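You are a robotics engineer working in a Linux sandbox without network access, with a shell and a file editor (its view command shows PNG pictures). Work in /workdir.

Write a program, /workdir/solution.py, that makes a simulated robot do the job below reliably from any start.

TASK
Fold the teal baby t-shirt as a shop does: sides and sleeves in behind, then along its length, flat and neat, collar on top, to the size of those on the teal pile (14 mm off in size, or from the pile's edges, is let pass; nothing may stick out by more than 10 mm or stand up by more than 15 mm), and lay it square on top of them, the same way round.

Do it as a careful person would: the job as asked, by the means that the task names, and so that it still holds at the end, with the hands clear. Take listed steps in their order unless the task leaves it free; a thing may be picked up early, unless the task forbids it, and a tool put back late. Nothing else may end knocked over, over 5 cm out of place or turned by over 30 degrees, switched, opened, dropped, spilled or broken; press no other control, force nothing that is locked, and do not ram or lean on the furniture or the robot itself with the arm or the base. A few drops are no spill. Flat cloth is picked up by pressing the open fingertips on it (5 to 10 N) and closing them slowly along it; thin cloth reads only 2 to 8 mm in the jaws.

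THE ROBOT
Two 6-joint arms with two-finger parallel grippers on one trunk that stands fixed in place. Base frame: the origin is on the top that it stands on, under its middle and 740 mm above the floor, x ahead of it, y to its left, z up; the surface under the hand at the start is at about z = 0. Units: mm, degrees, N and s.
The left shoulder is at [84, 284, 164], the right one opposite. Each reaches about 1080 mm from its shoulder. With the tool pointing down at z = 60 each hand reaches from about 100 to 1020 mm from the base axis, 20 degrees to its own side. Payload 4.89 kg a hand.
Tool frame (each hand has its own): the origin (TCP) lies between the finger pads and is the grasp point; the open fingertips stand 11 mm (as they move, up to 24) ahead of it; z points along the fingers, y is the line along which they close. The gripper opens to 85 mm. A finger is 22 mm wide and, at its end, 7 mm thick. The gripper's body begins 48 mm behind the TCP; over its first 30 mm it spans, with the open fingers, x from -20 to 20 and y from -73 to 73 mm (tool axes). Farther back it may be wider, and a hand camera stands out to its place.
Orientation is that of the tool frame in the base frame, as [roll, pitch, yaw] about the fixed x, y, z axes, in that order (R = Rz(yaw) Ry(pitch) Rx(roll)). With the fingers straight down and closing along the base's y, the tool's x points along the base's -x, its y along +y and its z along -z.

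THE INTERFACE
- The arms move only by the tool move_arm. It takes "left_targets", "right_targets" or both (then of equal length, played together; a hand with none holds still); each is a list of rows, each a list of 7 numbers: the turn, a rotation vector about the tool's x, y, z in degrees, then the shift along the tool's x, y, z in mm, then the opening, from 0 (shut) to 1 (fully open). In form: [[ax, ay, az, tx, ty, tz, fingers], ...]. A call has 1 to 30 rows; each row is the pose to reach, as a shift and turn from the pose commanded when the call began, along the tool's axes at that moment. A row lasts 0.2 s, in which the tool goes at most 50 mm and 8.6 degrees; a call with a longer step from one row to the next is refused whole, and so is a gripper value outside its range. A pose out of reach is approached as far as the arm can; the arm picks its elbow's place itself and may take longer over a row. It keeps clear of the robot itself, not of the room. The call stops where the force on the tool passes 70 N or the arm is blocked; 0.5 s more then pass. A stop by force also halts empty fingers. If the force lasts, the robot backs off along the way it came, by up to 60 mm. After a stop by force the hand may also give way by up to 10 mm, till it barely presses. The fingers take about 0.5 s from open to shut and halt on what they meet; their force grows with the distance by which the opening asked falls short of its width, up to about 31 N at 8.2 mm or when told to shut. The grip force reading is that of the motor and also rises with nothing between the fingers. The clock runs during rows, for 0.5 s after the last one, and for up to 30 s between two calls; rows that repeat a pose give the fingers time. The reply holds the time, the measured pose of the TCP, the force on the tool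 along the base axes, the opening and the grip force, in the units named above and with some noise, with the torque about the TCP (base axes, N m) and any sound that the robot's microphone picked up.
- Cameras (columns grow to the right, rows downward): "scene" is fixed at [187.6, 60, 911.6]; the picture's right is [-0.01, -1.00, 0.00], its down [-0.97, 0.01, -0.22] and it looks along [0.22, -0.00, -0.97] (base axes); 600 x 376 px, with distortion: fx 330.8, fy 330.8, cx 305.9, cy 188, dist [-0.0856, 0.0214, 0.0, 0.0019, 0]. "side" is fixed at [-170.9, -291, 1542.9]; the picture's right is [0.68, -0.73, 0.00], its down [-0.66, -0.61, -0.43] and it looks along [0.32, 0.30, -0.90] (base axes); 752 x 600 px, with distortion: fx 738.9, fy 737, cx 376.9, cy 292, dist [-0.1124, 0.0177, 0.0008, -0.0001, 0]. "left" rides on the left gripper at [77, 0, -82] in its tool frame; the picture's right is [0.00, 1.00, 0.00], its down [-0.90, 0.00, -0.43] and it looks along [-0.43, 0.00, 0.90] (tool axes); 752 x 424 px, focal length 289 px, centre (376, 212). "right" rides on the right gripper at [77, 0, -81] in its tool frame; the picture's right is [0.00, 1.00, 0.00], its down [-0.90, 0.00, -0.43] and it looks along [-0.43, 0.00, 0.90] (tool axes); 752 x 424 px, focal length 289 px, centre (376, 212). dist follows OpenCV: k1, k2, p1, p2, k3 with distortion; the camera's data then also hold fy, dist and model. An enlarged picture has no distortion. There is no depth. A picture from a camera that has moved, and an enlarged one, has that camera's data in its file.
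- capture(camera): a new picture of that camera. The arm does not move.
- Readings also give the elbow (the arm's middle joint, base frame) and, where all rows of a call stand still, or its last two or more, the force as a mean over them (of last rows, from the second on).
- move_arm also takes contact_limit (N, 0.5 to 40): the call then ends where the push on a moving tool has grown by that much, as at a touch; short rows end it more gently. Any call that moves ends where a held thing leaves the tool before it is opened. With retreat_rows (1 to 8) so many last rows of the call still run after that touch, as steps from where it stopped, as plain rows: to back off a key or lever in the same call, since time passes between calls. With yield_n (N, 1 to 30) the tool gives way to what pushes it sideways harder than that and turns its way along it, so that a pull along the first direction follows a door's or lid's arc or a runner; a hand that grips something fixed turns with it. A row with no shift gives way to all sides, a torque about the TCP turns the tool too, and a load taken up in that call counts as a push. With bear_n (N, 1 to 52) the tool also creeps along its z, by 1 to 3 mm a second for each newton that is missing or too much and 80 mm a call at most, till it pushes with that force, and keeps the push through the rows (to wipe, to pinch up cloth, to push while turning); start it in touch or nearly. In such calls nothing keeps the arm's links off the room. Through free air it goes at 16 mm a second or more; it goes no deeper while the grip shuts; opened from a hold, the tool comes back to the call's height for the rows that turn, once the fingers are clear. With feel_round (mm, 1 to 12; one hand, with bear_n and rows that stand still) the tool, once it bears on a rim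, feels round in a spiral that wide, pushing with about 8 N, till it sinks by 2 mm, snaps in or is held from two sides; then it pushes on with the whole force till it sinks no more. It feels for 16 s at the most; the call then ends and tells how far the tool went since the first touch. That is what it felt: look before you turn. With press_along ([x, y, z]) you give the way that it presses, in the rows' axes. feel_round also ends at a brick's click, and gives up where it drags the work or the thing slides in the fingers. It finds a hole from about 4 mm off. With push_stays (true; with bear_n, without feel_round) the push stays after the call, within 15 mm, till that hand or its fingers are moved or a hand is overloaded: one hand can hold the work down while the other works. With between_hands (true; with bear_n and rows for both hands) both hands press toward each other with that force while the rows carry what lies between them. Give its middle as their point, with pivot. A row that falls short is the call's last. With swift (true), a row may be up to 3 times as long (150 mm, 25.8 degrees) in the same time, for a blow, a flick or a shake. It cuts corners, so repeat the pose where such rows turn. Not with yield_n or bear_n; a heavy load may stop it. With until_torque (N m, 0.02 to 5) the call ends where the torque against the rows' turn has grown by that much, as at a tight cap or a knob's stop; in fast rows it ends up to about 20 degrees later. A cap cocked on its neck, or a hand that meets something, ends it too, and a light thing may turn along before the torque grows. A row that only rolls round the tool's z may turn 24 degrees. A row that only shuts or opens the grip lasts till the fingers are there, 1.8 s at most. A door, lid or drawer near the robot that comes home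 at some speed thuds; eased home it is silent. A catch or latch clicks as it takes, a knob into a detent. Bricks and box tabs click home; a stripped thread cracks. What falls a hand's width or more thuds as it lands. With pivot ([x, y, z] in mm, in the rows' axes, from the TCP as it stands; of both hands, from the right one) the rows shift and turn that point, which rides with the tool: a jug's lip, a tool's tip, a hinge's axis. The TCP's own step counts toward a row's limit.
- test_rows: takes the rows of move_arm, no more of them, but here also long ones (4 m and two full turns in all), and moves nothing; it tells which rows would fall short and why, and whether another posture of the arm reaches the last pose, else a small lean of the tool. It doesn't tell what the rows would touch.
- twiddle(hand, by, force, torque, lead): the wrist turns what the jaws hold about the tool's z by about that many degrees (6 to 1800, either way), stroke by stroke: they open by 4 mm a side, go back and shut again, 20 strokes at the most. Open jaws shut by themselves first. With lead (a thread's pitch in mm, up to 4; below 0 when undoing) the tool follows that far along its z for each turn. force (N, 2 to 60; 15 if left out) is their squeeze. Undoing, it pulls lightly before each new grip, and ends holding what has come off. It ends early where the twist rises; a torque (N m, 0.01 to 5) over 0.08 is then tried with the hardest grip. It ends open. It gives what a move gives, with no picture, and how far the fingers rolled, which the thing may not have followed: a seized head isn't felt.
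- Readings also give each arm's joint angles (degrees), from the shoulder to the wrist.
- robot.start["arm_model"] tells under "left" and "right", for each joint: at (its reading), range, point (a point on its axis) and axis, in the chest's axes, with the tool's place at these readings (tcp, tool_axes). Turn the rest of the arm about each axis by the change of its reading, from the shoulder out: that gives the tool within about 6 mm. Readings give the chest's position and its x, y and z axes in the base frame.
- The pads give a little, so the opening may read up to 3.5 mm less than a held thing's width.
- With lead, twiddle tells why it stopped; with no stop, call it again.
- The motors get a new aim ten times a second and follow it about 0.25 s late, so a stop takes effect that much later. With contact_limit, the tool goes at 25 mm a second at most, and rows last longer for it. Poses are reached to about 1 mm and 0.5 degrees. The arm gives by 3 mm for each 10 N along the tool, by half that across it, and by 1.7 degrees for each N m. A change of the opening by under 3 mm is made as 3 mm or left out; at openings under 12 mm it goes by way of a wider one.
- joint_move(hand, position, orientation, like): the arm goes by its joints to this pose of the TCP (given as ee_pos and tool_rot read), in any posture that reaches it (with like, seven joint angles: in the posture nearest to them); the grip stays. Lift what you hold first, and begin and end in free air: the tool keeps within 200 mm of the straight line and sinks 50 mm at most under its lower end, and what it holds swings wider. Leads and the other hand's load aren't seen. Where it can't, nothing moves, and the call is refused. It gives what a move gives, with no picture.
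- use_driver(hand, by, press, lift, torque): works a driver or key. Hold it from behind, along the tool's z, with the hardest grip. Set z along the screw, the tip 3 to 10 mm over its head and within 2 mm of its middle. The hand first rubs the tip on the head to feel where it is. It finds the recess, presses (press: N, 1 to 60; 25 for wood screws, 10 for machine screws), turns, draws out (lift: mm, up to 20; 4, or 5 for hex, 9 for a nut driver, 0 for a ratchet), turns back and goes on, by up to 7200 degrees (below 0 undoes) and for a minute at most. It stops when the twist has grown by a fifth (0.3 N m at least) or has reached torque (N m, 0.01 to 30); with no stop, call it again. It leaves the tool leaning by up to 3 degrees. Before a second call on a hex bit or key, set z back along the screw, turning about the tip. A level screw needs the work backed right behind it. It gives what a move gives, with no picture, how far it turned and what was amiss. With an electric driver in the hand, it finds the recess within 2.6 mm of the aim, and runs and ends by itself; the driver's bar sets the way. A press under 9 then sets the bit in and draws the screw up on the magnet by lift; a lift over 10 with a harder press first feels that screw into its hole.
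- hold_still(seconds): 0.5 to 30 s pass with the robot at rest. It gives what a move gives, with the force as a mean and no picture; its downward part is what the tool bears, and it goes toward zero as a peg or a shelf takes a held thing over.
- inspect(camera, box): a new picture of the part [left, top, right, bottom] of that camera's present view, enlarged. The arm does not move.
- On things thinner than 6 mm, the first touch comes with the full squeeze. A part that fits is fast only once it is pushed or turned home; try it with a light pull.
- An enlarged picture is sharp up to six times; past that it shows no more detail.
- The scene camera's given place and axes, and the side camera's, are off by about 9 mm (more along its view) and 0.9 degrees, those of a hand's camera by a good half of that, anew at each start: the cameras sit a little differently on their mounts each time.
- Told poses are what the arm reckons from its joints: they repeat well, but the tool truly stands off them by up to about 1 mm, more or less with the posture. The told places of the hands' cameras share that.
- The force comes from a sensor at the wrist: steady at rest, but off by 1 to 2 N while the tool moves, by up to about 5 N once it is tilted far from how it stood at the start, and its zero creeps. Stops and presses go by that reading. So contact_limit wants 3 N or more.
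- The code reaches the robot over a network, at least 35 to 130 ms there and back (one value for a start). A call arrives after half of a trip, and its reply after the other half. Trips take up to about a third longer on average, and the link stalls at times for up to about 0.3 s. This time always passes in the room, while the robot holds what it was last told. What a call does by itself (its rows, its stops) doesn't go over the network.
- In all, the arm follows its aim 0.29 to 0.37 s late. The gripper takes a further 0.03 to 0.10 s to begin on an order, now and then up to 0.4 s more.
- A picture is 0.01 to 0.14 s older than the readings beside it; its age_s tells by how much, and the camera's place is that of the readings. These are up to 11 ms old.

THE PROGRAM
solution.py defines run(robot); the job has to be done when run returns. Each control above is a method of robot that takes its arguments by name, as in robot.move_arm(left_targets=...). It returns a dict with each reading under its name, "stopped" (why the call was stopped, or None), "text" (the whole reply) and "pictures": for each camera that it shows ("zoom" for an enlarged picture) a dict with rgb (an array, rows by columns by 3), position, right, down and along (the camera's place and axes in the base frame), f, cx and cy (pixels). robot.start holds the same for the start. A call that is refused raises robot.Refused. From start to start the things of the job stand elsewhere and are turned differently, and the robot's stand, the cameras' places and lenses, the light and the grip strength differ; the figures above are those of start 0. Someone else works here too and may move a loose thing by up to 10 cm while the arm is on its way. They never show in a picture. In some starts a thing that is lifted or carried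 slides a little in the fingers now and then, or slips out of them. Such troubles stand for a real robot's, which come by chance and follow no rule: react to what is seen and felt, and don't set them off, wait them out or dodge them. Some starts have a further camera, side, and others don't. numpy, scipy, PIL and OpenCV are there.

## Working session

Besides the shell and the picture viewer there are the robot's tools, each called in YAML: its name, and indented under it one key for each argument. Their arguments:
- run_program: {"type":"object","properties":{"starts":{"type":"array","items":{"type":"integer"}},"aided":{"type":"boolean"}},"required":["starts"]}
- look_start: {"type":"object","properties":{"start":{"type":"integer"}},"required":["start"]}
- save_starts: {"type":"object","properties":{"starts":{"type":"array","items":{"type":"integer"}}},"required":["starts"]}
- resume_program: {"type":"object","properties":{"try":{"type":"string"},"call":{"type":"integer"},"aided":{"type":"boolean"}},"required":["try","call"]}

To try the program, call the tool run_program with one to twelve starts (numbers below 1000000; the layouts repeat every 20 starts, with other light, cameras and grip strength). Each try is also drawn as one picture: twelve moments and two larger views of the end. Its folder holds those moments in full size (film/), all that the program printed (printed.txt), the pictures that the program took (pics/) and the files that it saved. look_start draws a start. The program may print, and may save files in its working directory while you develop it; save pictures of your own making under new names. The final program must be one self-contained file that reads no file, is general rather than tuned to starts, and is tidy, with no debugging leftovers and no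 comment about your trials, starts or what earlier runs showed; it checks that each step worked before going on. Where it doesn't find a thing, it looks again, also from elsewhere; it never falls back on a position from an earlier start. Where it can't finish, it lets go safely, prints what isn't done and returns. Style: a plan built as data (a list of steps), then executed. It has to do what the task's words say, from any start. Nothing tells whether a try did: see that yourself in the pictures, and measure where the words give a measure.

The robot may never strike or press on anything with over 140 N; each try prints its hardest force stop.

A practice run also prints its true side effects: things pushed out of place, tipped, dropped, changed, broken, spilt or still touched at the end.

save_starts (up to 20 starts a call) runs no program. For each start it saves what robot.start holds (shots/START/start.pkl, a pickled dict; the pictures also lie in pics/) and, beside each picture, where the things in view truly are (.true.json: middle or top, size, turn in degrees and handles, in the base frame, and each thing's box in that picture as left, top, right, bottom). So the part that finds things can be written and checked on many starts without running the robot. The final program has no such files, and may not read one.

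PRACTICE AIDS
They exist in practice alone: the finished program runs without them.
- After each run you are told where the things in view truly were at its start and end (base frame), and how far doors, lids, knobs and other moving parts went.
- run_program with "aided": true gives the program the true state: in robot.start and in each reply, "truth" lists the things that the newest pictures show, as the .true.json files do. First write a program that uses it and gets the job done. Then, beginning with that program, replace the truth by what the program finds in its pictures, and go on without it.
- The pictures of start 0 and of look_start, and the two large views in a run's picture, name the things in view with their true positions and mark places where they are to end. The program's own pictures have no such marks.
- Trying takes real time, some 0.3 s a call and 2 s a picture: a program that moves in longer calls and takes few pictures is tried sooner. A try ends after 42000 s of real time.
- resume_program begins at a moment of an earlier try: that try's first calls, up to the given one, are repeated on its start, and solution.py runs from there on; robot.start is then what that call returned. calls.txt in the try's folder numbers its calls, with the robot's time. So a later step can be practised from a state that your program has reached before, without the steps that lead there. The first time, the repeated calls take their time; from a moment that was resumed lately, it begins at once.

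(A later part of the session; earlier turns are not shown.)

View /workdir/view/a.png

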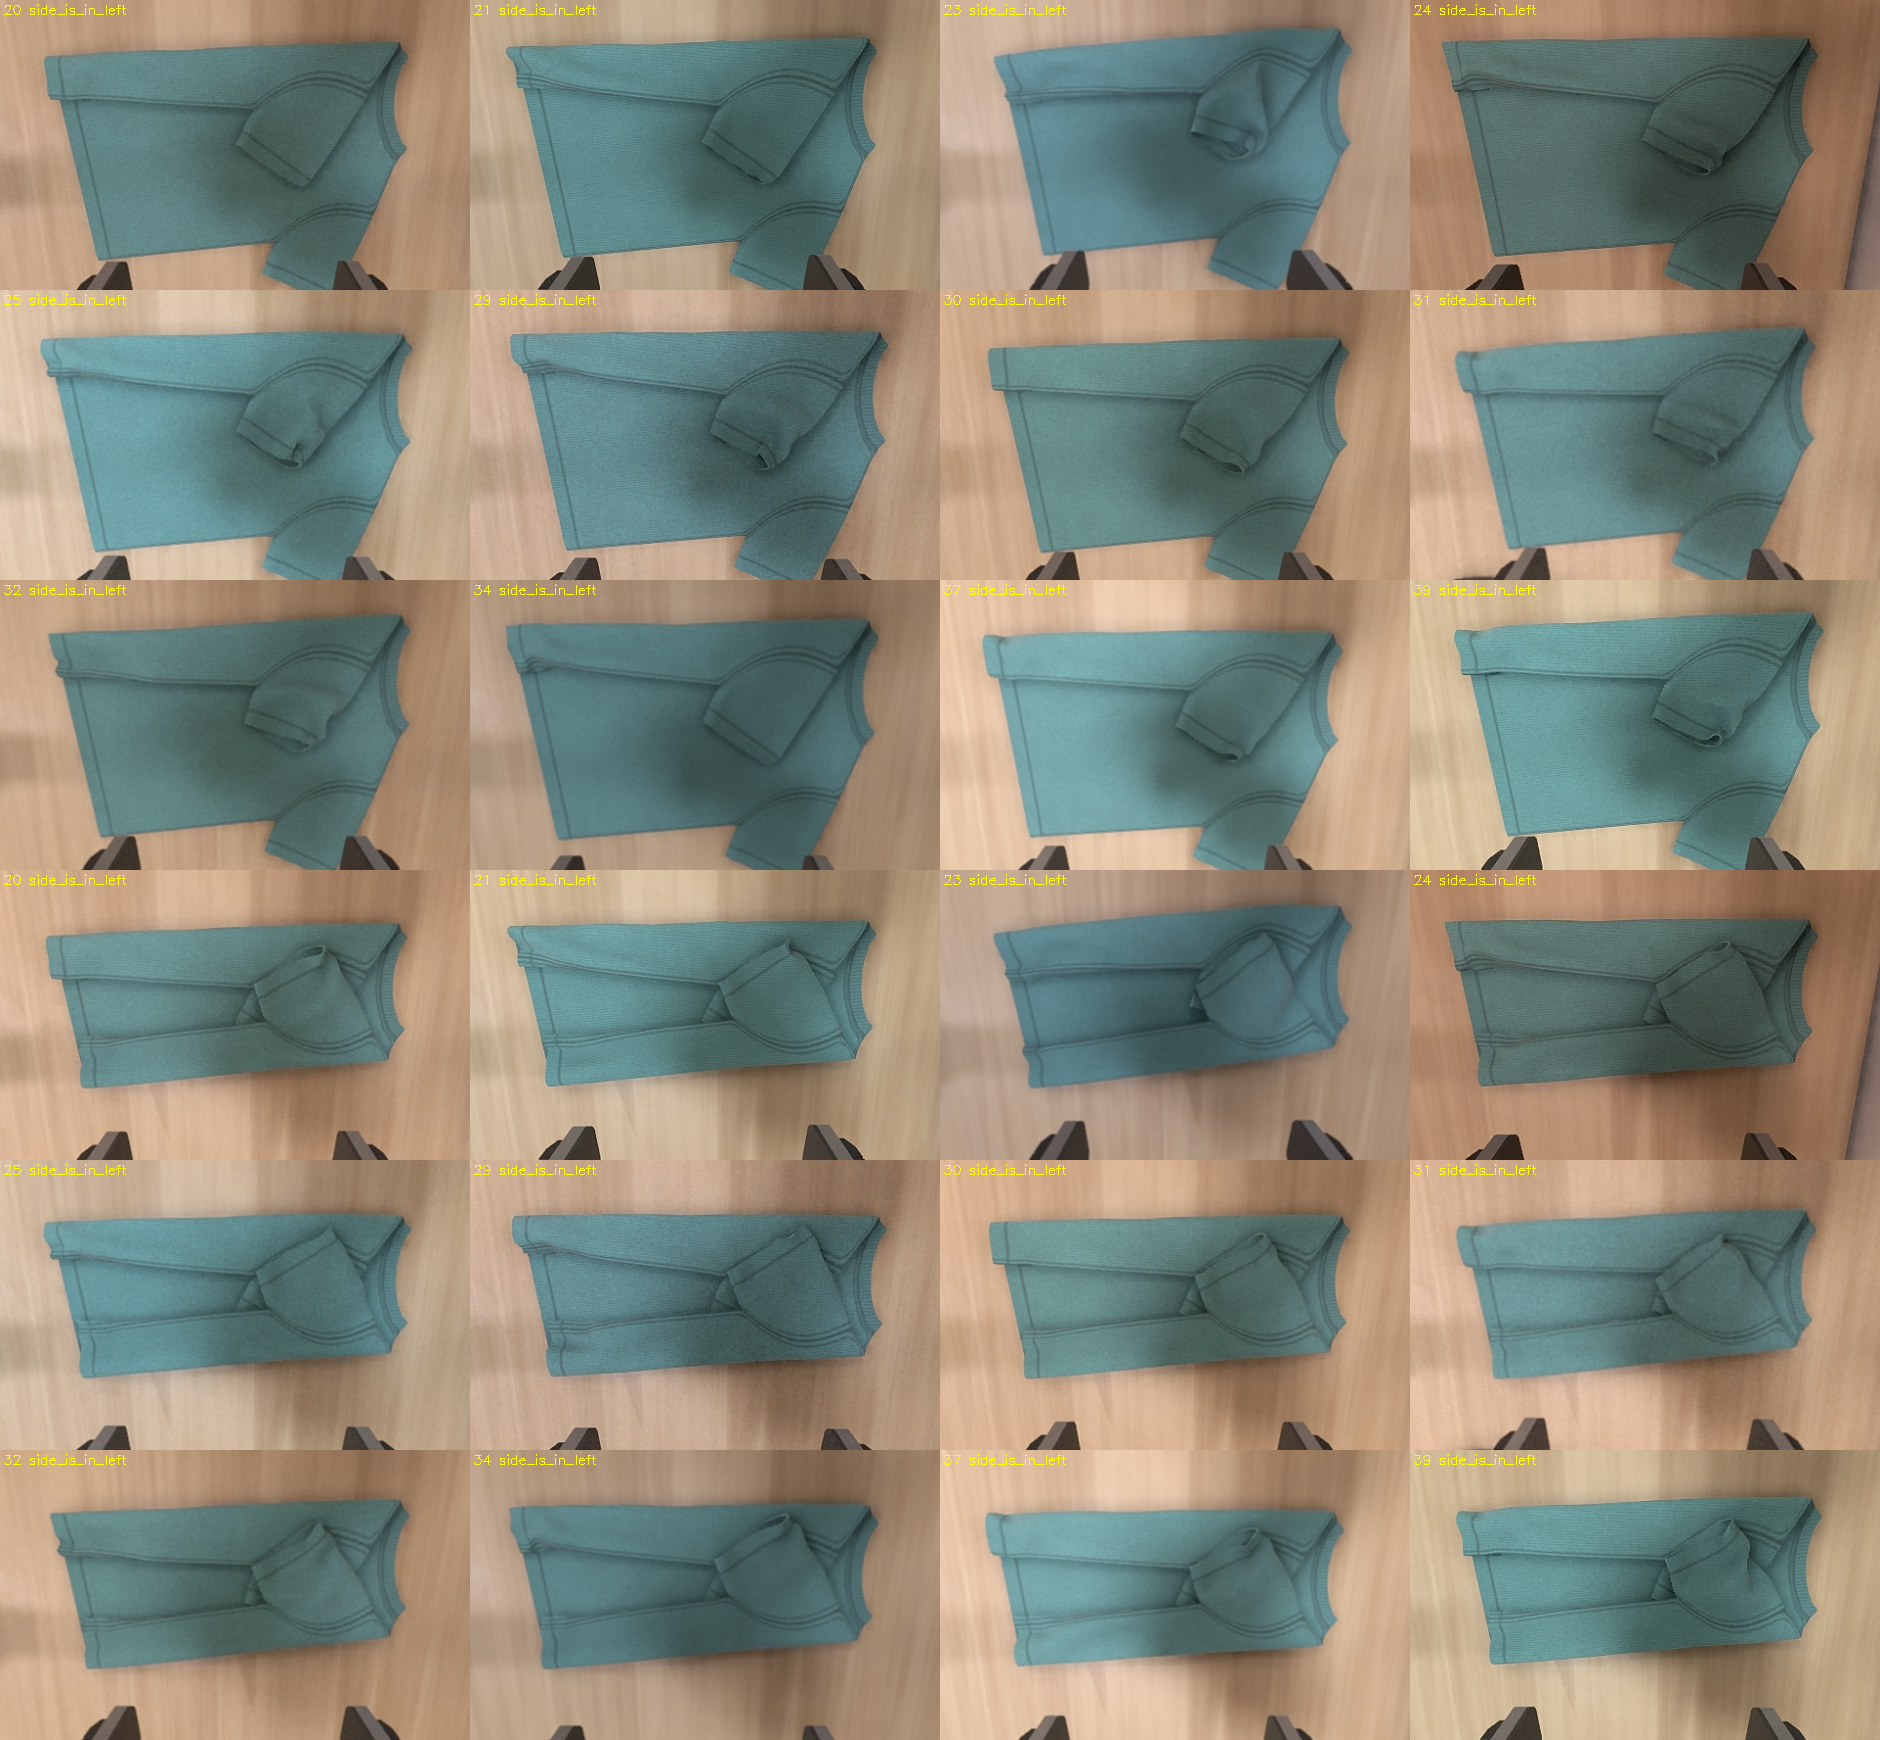

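```bash
cd /workdir; ls; ls dev src; wc -l src/*; cat src/a_head.py src/b_model.py
```

```text
dev
pics
runs
shots
solution.py
src
start0
view
dev:
build.py
crops.py
debug.py
dry.py
dry4.py
dry5.py
e1.py
e2.py
e3.py
e4.py
e5.py
fake.py
keys.py
kin.py
lib0.py
load.py
logs.py
mont.py
piles.py
s6.py
s7.py
s8.py
search1.py
search2.py
search3.py
search4.py
search5.py
sheet.py
t1.py
t2.py
t3.py
t4.py
tab.py
table.py
v8.py
vis.py

src:
a_head.py
b_model.py
c_vision.py
d_rig.py
e_job.py
f_plan.py
  121 src/a_head.py
   14 src/b_model.py
  232 src/c_vision.py
  137 src/d_rig.py
  337 src/e_job.py
   38 src/f_plan.py
  879 total
"""Fold the teal baby t-shirt with two hands and lay it on the teal pile.

Lengths are in mm and angles in degrees. On a shirt, u runs toward the collar and v to its left.
"""
from collections import namedtuple

import cv2
import numpy as np
from scipy.ndimage import uniform_filter1d
from scipy.optimize import least_squares
from scipy.spatial import cKDTree
from scipy.spatial.transform import Rotation

HANDS = ('left', 'right')
SIDE = {'left': 1, 'right': -1}


class Trouble(Exception):
    """A step cannot be finished."""


class Slipped(Trouble):
    """The cloth has left a hand."""


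# ---------------------------------------------------------------- plane geometry

def toward(heading):
    return np.array([np.cos(np.radians(heading)), np.sin(np.radians(heading))])


def heading_of(vector):
    return float(np.degrees(np.arctan2(vector[1], vector[0])))


def wrap(angle):
    return (angle + 180) % 360 - 180


def distance(a, b):
    return float(np.linalg.norm(np.subtract(a, b)))


class Frame:
    """A place and a heading on the table."""

    def __init__(self, origin, heading):
        self.origin, self.heading = np.array(origin, float), float(heading)
        self.axes = np.array([toward(heading), toward(heading + 90)])

    def __call__(self, u, v):
        return self.world((u, v))

    def world(self, points):
        return self.origin + np.asarray(points, float) @ self.axes

    def local(self, points):
        return (np.asarray(points, float) - self.origin) @ self.axes.T

    def moved(self, u, v=0, turn=0):
        return Frame(self(u, v), self.heading + turn)

    def near(self, other, shift, turn):
        return distance(self.origin, other.origin) <= shift and abs(wrap(self.heading - other.heading)) <= turn


class Border:
    """Points on the border of teal cloth, each with its outward normal."""

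    def __init__(self, points, normals):
        self.points, self.normals = np.reshape(points, (-1, 2)), np.reshape(normals, (-1, 2))

    def __len__(self):
        return len(self.points)

    def __getitem__(self, chosen):
        return Border(self.points[chosen], self.normals[chosen])

    def __add__(self, other):
        return Border(np.vstack([self.points, other.points]), np.vstack([self.normals, other.normals]))

    @classmethod
    def of(cls, polygon):
        """The border of an anticlockwise polygon."""
        points, normals = [], []
        for a, b in zip(polygon, np.roll(polygon, -1, axis=0)):
            count = max(1, round(distance(a, b)))
            points.append(a + np.outer((np.arange(count) + 0.5) / count, b - a))
            normals.append(np.tile(toward(heading_of(b - a) - 90), (count, 1)))
        return cls(np.vstack(points), np.vstack(normals))

    def seen_from(self, frame):
        return Border(frame.local(self.points), self.normals @ frame.axes.T)

    def placed_in(self, frame):
        return Border(frame.world(self.points), self.normals @ frame.axes)

    def around(self, point, radius):
        return self[np.linalg.norm(self.points - point, axis=1) < radius]

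    def within(self, u_range, v_range):
        low, high = np.sort([u_range, v_range]).T
        return self[np.all((self.points > low) & (self.points < high), axis=1)]

    def facing(self, heading, closeness=0.75):
        return self[self.normals @ toward(heading) > closeness]

    def matches(self, other):
        """For each point of the other border, the distance and index of the nearest one facing the same way."""
        own, theirs = (np.hstack([b.points, 12 * b.normals]) for b in (self, other))
        index = cKDTree(own).query(theirs)[1]
        gaps = np.linalg.norm(other.points - self.points[index], axis=1)
        return np.where(np.sum(other.normals * self.normals[index], axis=1) > 0.6, gaps, np.inf), index


def symmetric(left_half):
    """The anticlockwise polygon whose left half is given from the hem to the collar."""
    half = np.array(left_half, float)
    return np.vstack([half[:-1] * [1, -1], half[:0:-1]])


# ---------------------------------------------------------------- the garment

SHIRT = symmetric([(0, 0), (0, 135), (205.5, 137), (192, 173), (263, 219.5), (270, 209), (349, 62),
                   (359.5, 46.5), (351, 36), (345, 19), (343, 0)])
SHIRT_BORDER = Border.of(SHIRT)
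SHIRT_LENGTH = 359.5
SEAM_SLOPE = 28.4
CLOTH_TOP = 1.5
TEAL = np.array([0.67, 1, 0.98])
DISC_RADIUS = 36
TABLE_MIDDLE, TABLE_REACH = np.array([380, 0]), 550
GRAIN = 5
```

```bash
cd /workdir; cat src/c_vision.py
```

```text
# ---------------------------------------------------------------- seeing

def is_teal(rgb):
    r, g, b = np.moveaxis(rgb, -1, 0)
    return (g - r > 0.08 * (g + r + 10)) & (b < 1.2 * g) & (b > 0.75 * g)


def is_warm(rgb):
    """The wood of the table and the cream of the print."""
    r, g, b = np.moveaxis(rgb, -1, 0)
    return (g - r < 0.04 * (g + r)) & (b < 0.95 * r) & (r > 35)


def balanced(rgb):
    """The picture without its colour cast, judged by the teal in it."""
    teal = rgb[is_teal(rgb)]
    if len(teal) < 1500:
        return rgb
    return rgb * np.clip(TEAL / np.median(teal / teal[:, 1:2], axis=0), 0.87, 1.15).astype(np.float32)


class View:
    """One picture, with the place of its camera."""

    def __init__(self, picture):
        self.rgb = balanced(cv2.GaussianBlur(np.asarray(picture['rgb'], np.float32), (0, 0), 0.9))
        self.told = (np.array(picture['position'], float),
                     np.array([picture[axis] for axis in ('right', 'down', 'along')], float))
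        self.place, self.axes = self.told
        self.lens = np.array([[picture['f'], 0, picture['cx']],
                              [0, picture.get('fy', picture['f']), picture['cy']], [0, 0, 1]], float)
        self.dist = np.array(picture.get('dist') if picture.get('dist') is not None else [0] * 5, float)
        self.rays = None

    def correct(self, error):
        """Allow for how the camera sits on its mount: a shift and a turn along its own axes."""
        place, axes = self.told
        self.place = place + error[:3] @ axes
        self.axes = Rotation.from_rotvec(error[3:], degrees=True).as_matrix() @ axes

    def pixels(self, points):
        x, y, depth = np.moveaxis((points - self.place) @ self.axes.T, -1, 0)
        x, y = x / np.maximum(depth, 1), y / np.maximum(depth, 1)
        k1, k2, p1, p2, k3 = self.dist
        r2 = np.minimum(x * x + y * y, 2.0)
        gain = 1 + r2 * (k1 + r2 * (k2 + r2 * k3))
        bent = np.stack([x * gain + 2 * p1 * x * y + p2 * (r2 + 2 * x * x),
                         y * gain + 2 * p2 * x * y + p1 * (r2 + 2 * y * y)], axis=-1)
        return bent * np.diag(self.lens)[:2] + self.lens[:2, 2]

    def colours(self, pixels):
        return cv2.remap(self.rgb, pixels.astype(np.float32), None, cv2.INTER_LINEAR)

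    def hide(self, corners):
        """Blank out the body with these corners."""
        hull = cv2.convexHull(np.clip(self.pixels(corners), -5000, 5000).astype(np.int32))
        cv2.fillConvexPoly(self.rgb, hull, (0, 0, 0))

    def colours_at(self, points, z):
        return self.colours(self.pixels(np.dstack([points, np.full(points.shape[:2], z)])))

    def from_above(self, middle, reach, z, grain):
        """The colours on the level z in a square about the middle, indexed by y and x."""
        ticks = np.arange(-reach, reach + grain / 2, grain)
        return self.colours_at(middle + np.stack(np.meshgrid(ticks, ticks), axis=-1), z)

    def trace(self):
        """The rays to where teal meets wood or print, each with a second ray just outside the teal."""
        mask = cv2.morphologyEx(is_teal(self.rgb).astype(np.uint8), cv2.MORPH_OPEN, np.ones((3, 3), np.uint8))
        contours = [c[:, 0] for c in cv2.findContours(mask, cv2.RETR_LIST, cv2.CHAIN_APPROX_NONE)[0] if len(c) > 60]
        if not contours:
            return np.zeros((0, 2, 3))
        spots = np.vstack(contours)[:30000]
        smooth = cv2.GaussianBlur(mask.astype(np.float32), (0, 0), 2.5)
        out = -np.stack([slope[spots[:, 1], spots[:, 0]] for slope in np.gradient(smooth)[::-1]], axis=1)
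        out /= np.linalg.norm(out, axis=1, keepdims=True) + 1e-9
        steps = np.linspace(-3, 4, 15)
        across = self.colours(spots[:, None] + steps[:, None] * out[:, None])
        good = is_teal(across[:, 0]) & is_warm(across[:, -1]) & (across[:, -1, 0] > across[:, 0, 0])
        if not good.any():
            return np.zeros((0, 2, 3))
        green = (across[..., 1] - across[..., 0])[good]
        share = np.clip((green - green[:, -1:]) / (green[:, :1] - green[:, -1:]), 0, 1)
        edge = spots[good] + (steps[0] - 0.25 + 0.5 * share.sum(axis=1))[:, None] * out[good]
        along = out[good] @ [[0, 1], [-1, 0]]
        pairs = np.stack([edge, edge + along], axis=1).reshape(-1, 1, 2)
        flat = cv2.undistortPoints(pairs, self.lens, self.dist).reshape(-1, 2, 2)
        return np.dstack([flat, np.ones(flat.shape[:2])])

    def border(self, z):
        """The border of all teal in the picture, taken to lie on the level z."""
        if self.rays is None:
            self.rays = self.trace()
        rays = self.rays @ self.axes
        points = self.place[:2] + rays[..., :2] * ((self.place[2] - z) / np.maximum(-rays[..., 2:], 0.05))
        normals = (points[:, 1] - points[:, 0]) @ [[0, 1], [-1, 0]]
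        return Border(points[:, 0], normals / np.linalg.norm(normals, axis=1, keepdims=True))


def borders(views, z):
    return sum((view.border(z) for view in views), Border([], []))


def search(views, shapes, z, middle, reach):
    """The shape and the place near the middle that agree best with the pictures, and how well (1 at best).

    A shape is a square of cells on the level z: 1 for teal, -1 for wood or print and 0 for either.
    """
    half = len(shapes[0]) // 2
    span = GRAIN * (reach // GRAIN + half)
    layers = [view.from_above(middle, span, z, GRAIN) for view in views]
    evidence = np.clip(sum(is_teal(rgb).astype(np.float32) - is_warm(rgb) for rgb in layers), -1, 1)
    peaks = [cv2.minMaxLoc(cv2.matchTemplate(evidence, (shape / np.abs(shape).sum()).astype(np.float32), cv2.TM_CCORR))
             for shape in shapes]
    best = int(np.argmax([peak[1] for peak in peaks]))
    return best, middle + (np.array(peaks[best][3]) + half) * GRAIN - span, peaks[best][1]


def find_flat_shirt(views):
    """The frame at the hem of the spread shirt, or None."""
    headings, half, shapes = range(-180, 180, 5), 60, []
    for heading in headings:
        cloth = np.zeros((2 * half + 1,) * 2, np.float32)
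        corners = Frame((0, 0), heading).world(SHIRT - (SHIRT_LENGTH / 2, 0)) / GRAIN + half
        cv2.fillPoly(cloth, [np.round(corners).astype(np.int32)], 1)
        shapes.append(2 * cloth - cv2.dilate(cloth, np.ones((11, 11), np.uint8)))
    best, middle, score = search(views, shapes, 0, TABLE_MIDDLE, TABLE_REACH)
    if score < 0.6:
        return None
    return fit(SHIRT_BORDER, borders(views, CLOTH_TOP), Frame(middle, headings[best]).moved(-SHIRT_LENGTH / 2))[0]


def find_disc(views, z, middle, reach):
    """The rough place of a cream disc on teal, or None."""
    radii = np.hypot(*np.mgrid[-11:12, -11:12]) * GRAIN
    shape = 1.0 * ((radii > 40) & (radii < 55)) - 2.0 * ((radii > 15) & (radii < 29))
    _, place, score = search(views, [shape], z, middle, reach)
    return place if score > 0.55 else None


def read_print(view, z, middle, reach):
    """The frame at the print's disc, heading for the collar, and the disc's radius; None if it is not in view."""
    centre = find_disc([view], z, middle, reach)
    if centre is None:
        return None
    radius, seen = DISC_RADIUS, view.border(z)
    for slack in (12, 6, 3):
        spokes = seen.points - centre
        lengths = np.linalg.norm(spokes, axis=1)
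        rim = seen.points[(abs(lengths - radius) < slack) & (np.sum(spokes * seen.normals, axis=1) < -0.8 * lengths)]
        if len(rim) < 40:
            return None
        circle = np.linalg.lstsq(np.column_stack([2 * rim, np.ones(len(rim))]), np.sum(rim ** 2, axis=1), rcond=None)[0]
        centre, radius = circle[:2], np.sqrt(circle[2] + circle[:2] @ circle[:2])
    spokes = toward(np.arange(0, 360, 2)).T
    rgb = view.colours_at(centre + radius * np.linspace(1.3, 1.55, 8)[:, None, None] * spokes, z)
    redness = np.mean(rgb[..., 0] / (rgb[..., 1] + 1), axis=0)
    lettering = uniform_filter1d(np.minimum(redness, np.percentile(redness, 88)), 35, mode='wrap')
    weights = np.clip(lettering - (lettering.max() + np.median(lettering)) / 2, 0, None)
    return Frame(centre, heading_of(-weights @ spokes)), radius


def fit(pattern, seen, frame, reaches=(24, 14, 8, 5, 4)):
    """The frame that lays the pattern on the border seen, and the length of the pattern that is borne out."""
    centre = pattern.points.mean(axis=0)
    for reach in reaches:
        local = seen.seen_from(frame)
        gaps, index = pattern.matches(local)
        if np.sum(gaps < reach) < 20:
            return frame, 0
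        points, partners = local.points[gaps < reach], pattern[index[gaps < reach]]
        misses = np.sum((points - partners.points) * partners.normals, axis=1)
        levers = np.sum((partners.points - centre) @ [[0, 1], [-1, 0]] * partners.normals, axis=1)
        slopes = np.column_stack([partners.normals, np.radians(levers)])
        weighted = slopes.T / (1 + (3 * misses / reach) ** 2)
        u, v, turn = np.linalg.solve(weighted @ slopes + np.eye(3), weighted @ misses)
        frame = frame.moved(*(centre + (u, v)), turn).moved(*-centre)
    return frame, int(np.sum(seen.seen_from(frame).matches(pattern)[0] < reaches[-1]))


def camera_error(views, shirt):
    """The error of one camera's mounting, and the flat shirt's frame, that make all its views of the shirt agree."""
    def placed(values):
        for view in views:
            view.correct(values[:6])
        frame = shirt.moved(*values[6:])
        return frame, borders(views, CLOTH_TOP).seen_from(frame)

    def misses(values, chosen, partners):
        offsets = np.sum((placed(values)[1].points[chosen] - partners.points) * partners.normals, axis=1)
        return np.concatenate([offsets, values[:6] / [3, 3, 3, 0.3, 0.3, 0.3]])

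    values = np.zeros(9)
    for reach in (20, 8, 4):
        gaps, index = SHIRT_BORDER.matches(placed(values)[1])
        chosen = gaps < reach
        values = least_squares(misses, values, loss='soft_l1', f_scale=reach / 5, x_scale='jac',
                               max_nfev=12, args=(chosen, SHIRT_BORDER[index[chosen]])).x
    return values[:6], placed(values)[0]


Piece = namedtuple('Piece', 'frame length width')


def straight(points):
    """The offset and slope of the line that gives the points' second coordinate, ignoring stray ones."""
    line = np.array([0, np.median(points[:, 1])])
    for slack in (8, 4, 2):
        line = np.polyfit(*points.T, 1, w=1 / np.hypot(1, (points[:, 1] - np.polyval(line, points[:, 0])) / slack))
    return line[1], np.degrees(np.arctan(line[0]))


def measure(seen, guess):
    """The oblong with straight sides and a straight rear end that lies near the guess, or None."""
    frame, length, width = guess
    for slack in (40, 20, 14):
        local = seen.seen_from(frame)
        sides = [local.facing(90 * s).within((-0.33 * length, 0.33 * length), s * width / 2 + np.array([-slack, slack]))
                 for s in (1, -1)]
        rear = local.facing(180).within((-length / 2 - slack, -length / 2 + slack / 2), (-0.33 * width, 0.33 * width))
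        front = local.facing(0, 0.3).within((length / 2 - slack, length / 2 + slack), (-0.4 * width, 0.4 * width))
        if min(map(len, (*sides, rear, front))) < 15:
            return None
        (left, left_turn), (right, right_turn) = (straight(side.points) for side in sides)
        back = np.median(rear.points[:, 0])
        tips = np.mean([np.max(front.points[:, 0], where=front.points[:, 1] * s > 0, initial=length / 2 - slack)
                        for s in (1, -1)])
        frame = frame.moved((back + tips) / 2, (left + right) / 2, (left_turn + right_turn) / 2)
        length, width = tips - back, left - right
    return Piece(frame, length, width)
```

```bash
cd /workdir; cat src/d_rig.py src/f_plan.py
```

```text
# ---------------------------------------------------------------- the arms

CAMERA_ON_TOOL = np.array([77, 0, -82])
OPEN = 85


def pose(spot, z, phi, opening, lean=(0, 0)):
    """A hand's pose: the place midway between its fingertips, its turn about the vertical (at 0 the fingers
    close along y), how far its fingertips swing out toward x and y, and its opening."""
    return np.array([*spot, z, phi, *lean, opening], float)


def finger_reach(opening):
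    return np.interp(opening, [0, 20, 34, 50, 70, 85], [24, 23.4, 22.3, 20, 15.5, 11])


def tool_of(aim):
    """The TCP and the tool's orientation for a pose."""
    phi, lean_x, lean_y, opening = aim[3:]
    turn = Rotation.from_rotvec([lean_y, -lean_x, 0], degrees=True) * Rotation.from_euler(
        'xz', [180, phi + 180], degrees=True)
    return aim[:3] - turn.apply([0, 0, finger_reach(opening)]), turn


def eye(spot, z, phi):
    """The pose that holds the hand's camera over the spot, with the fingers out of its view of it."""
    aim = pose(spot, z, phi, OPEN, -12.5 * toward(phi))
    aim[:3] += tool_of(aim)[1].apply([0, 0, finger_reach(OPEN)] - CAMERA_ON_TOOL)
    return aim


def at_height(aim, z):
    return np.array([*aim[:2], z, *aim[3:]])


class Rig:
    """The robot's two hands and its cameras."""

    def __init__(self, robot):
        self.robot, self.state = robot, robot.start
        self.aims = {hand: pose((0, 0), 0, 0, min(self.gap(hand), OPEN)) for hand in HANDS}
        self.camera_errors = {hand: np.zeros(6) for hand in HANDS}
        chest, axes = (np.array(robot.start[key]) for key in ('chest position', 'chest axes'))
        self.bases = {hand: (chest + robot.start['arm_model'][hand]['point'][0] @ axes)[:2] for hand in HANDS}

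    def gap(self, hand):
        return self.state[hand + '_grip_width']

    def push(self, hand):
        return self.state[hand + '_wrist_force'][2]

    def tool(self, hand):
        return (np.array(self.state[hand + '_ee_pos'], float),
                Rotation.from_euler('xyz', self.state[hand + '_tool_rot'], degrees=True))

    def pose(self, hand):
        """Where the hand stands now."""
        tcp, turn = self.tool(hand)
        last, pointing = self.aims[hand], turn.apply([0, 0, 1])
        lean = np.degrees(np.arccos(min(-pointing[2], 1))) * toward(heading_of(pointing))
        upright = Rotation.from_rotvec([-lean[1], lean[0], 0], degrees=True) * turn
        phi = last[3] + wrap(heading_of(upright.apply([-1, 0, 0])) - last[3])
        tips = tcp + pointing * finger_reach(last[6])
        return pose(tips[:2], tips[2], phi, last[6], lean)

    def rows(self, paths, step):
        """The hands' paths, played together and cut into rows that are short enough."""
        rows = [{hand: self.pose(hand) for hand in paths}]
        for i in range(max(map(len, paths.values()))):
            start, goal = rows[-1], {hand: path[min(i, len(path) - 1)] for hand, path in paths.items()}
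            count = 1
            for hand in paths:
                (a, turn_a), (b, turn_b) = tool_of(start[hand]), tool_of(goal[hand])
                turn = max(np.degrees((turn_a.inv() * turn_b).magnitude()),
                           np.linalg.norm((goal[hand] - start[hand])[3:6]))
                count = max(count, int(np.ceil(distance(a, b) / step)), int(np.ceil(turn / 8.2)))
            rows += [{hand: start[hand] + (goal[hand] - start[hand]) * k / count for hand in paths}
                     for k in range(1, count + 1)]
        return rows[1:]

    def move(self, paths, step=46, **options):
        """Take each hand through its list of poses."""
        rows = self.rows(paths, step)
        for part in np.array_split(rows, int(np.ceil(len(rows) / 30))):
            targets = {}
            for hand in paths:
                tcp, turn = self.tool(hand)
                goals = [(*tool_of(row[hand]), row[hand][6]) for row in part]
                targets[hand + '_targets'] = [[*(turn.inv() * goal_turn).as_rotvec(degrees=True).tolist(),
                                               *turn.inv().apply(goal - tcp).tolist(),
                                               float(np.clip(opening / OPEN, 0, 1))]
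                                              for goal, goal_turn, opening in goals]
            self.state = self.robot.move_arm(**targets, **options)
            self.aims.update(part[-1])
            if self.state['stopped']:
                self.aims.update({hand: self.pose(hand) for hand in paths})
                raise (Slipped if 'left the tool' in self.state['stopped'] else Trouble)(self.state['stopped'])
        for hand in paths:
            if distance(self.pose(hand)[:2], self.aims[hand][:2]) > 12:
                raise Trouble(f'the {hand} hand cannot reach its place')

    def press(self, paths, force, step=46):
        """Bear on what lies under the first poses, then follow the others along it."""
        for _ in range(3):
            self.move({hand: [self.pose(hand)] * 4 for hand in paths}, bear_n=force)
            if all(self.push(hand) > force / 2 for hand in paths):
                break
        else:
            raise Trouble('the fingers find nothing to bear on')
        sunk = {hand: self.pose(hand)[2] - path[0][2] for hand, path in paths.items()}
        self.move({hand: [at_height(aim, aim[2] + sunk[hand]) for aim in path] for hand, path in paths.items()},
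                  step, bear_n=force)

    def travel(self, goals, z=55):
        """Go to the poses, keeping at least that high on the way."""
        paths = {}
        for hand, goal in goals.items():
            here = self.pose(hand)
            paths[hand] = [at_height(here, max(here[2], z)), at_height(goal, max(goal[2], z)), goal]
        self.move(paths)

    def look(self, camera):
        return self.view(camera, self.robot.capture(camera=camera)['pictures'][camera])

    def view(self, camera, picture):
        """The view of a picture taken where the hands stand now, without the camera's own fingers."""
        view = View(picture)
        if camera in HANDS:
            view.correct(self.camera_errors[camera])
            tcp, turn = self.tool(camera)
            half, end = self.gap(camera) / 2, finger_reach(self.gap(camera)) + 1
            profile = [(half - 2, end), (half + 11, end), (half + 30, end - 44), (78, -60), (half - 2, -60)]
            for side in (1, -1):
                view.hide(tcp + turn.apply([(x, side * y, z) for x in (-13, 13) for y, z in profile]))
        return view


Step = namedtuple('Step', 'name act is_done arguments', defaults=[()])
PLAN = [
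    Step('slide the shirt within reach of both hands', Job.place_shirt, Job.shirt_is_placed),
    Step('true the hand cameras', Job.true_cameras, Job.cameras_are_true),
    Step('fold the left side and sleeve in', Job.fold_side, Job.side_is_in, (1,)),
    Step('fold the right side and sleeve in', Job.fold_side, Job.side_is_in, (-1,)),
    Step('fold the shirt along its length', Job.halve, Job.is_halved),
    Step('turn it the same way round as the pile', Job.turn_round, Job.is_turned),
    Step('lay it square on the pile', Job.lay_on_pile, Job.is_on_pile),
    Step('take the hands clear', Job.clear_hands, Job.hands_are_clear),
]
ATTEMPTS = 3


def carry_out(job, step):
    """Act until the step's check passes; gives None then, and otherwise what stood in the way."""
    reason = None
    for attempt in range(ATTEMPTS + 1):
        try:
            if step.is_done(job, *step.arguments):
                return None
            if attempt < ATTEMPTS:
                step.act(job, *step.arguments)
        except Trouble as trouble:
            reason = str(trouble)
            job.let_go()
    return reason or 'it does not come out right'


def run(robot):
    job = Job(robot)
    for index, step in enumerate(PLAN):
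        reason = carry_out(job, step)
        if reason:
            job.let_go()
            print(f'Stopped: {reason}. Not done: ' + '; '.join(later.name for later in PLAN[index:]) + '.')
            return
    print('The shirt lies folded on the pile.')
```

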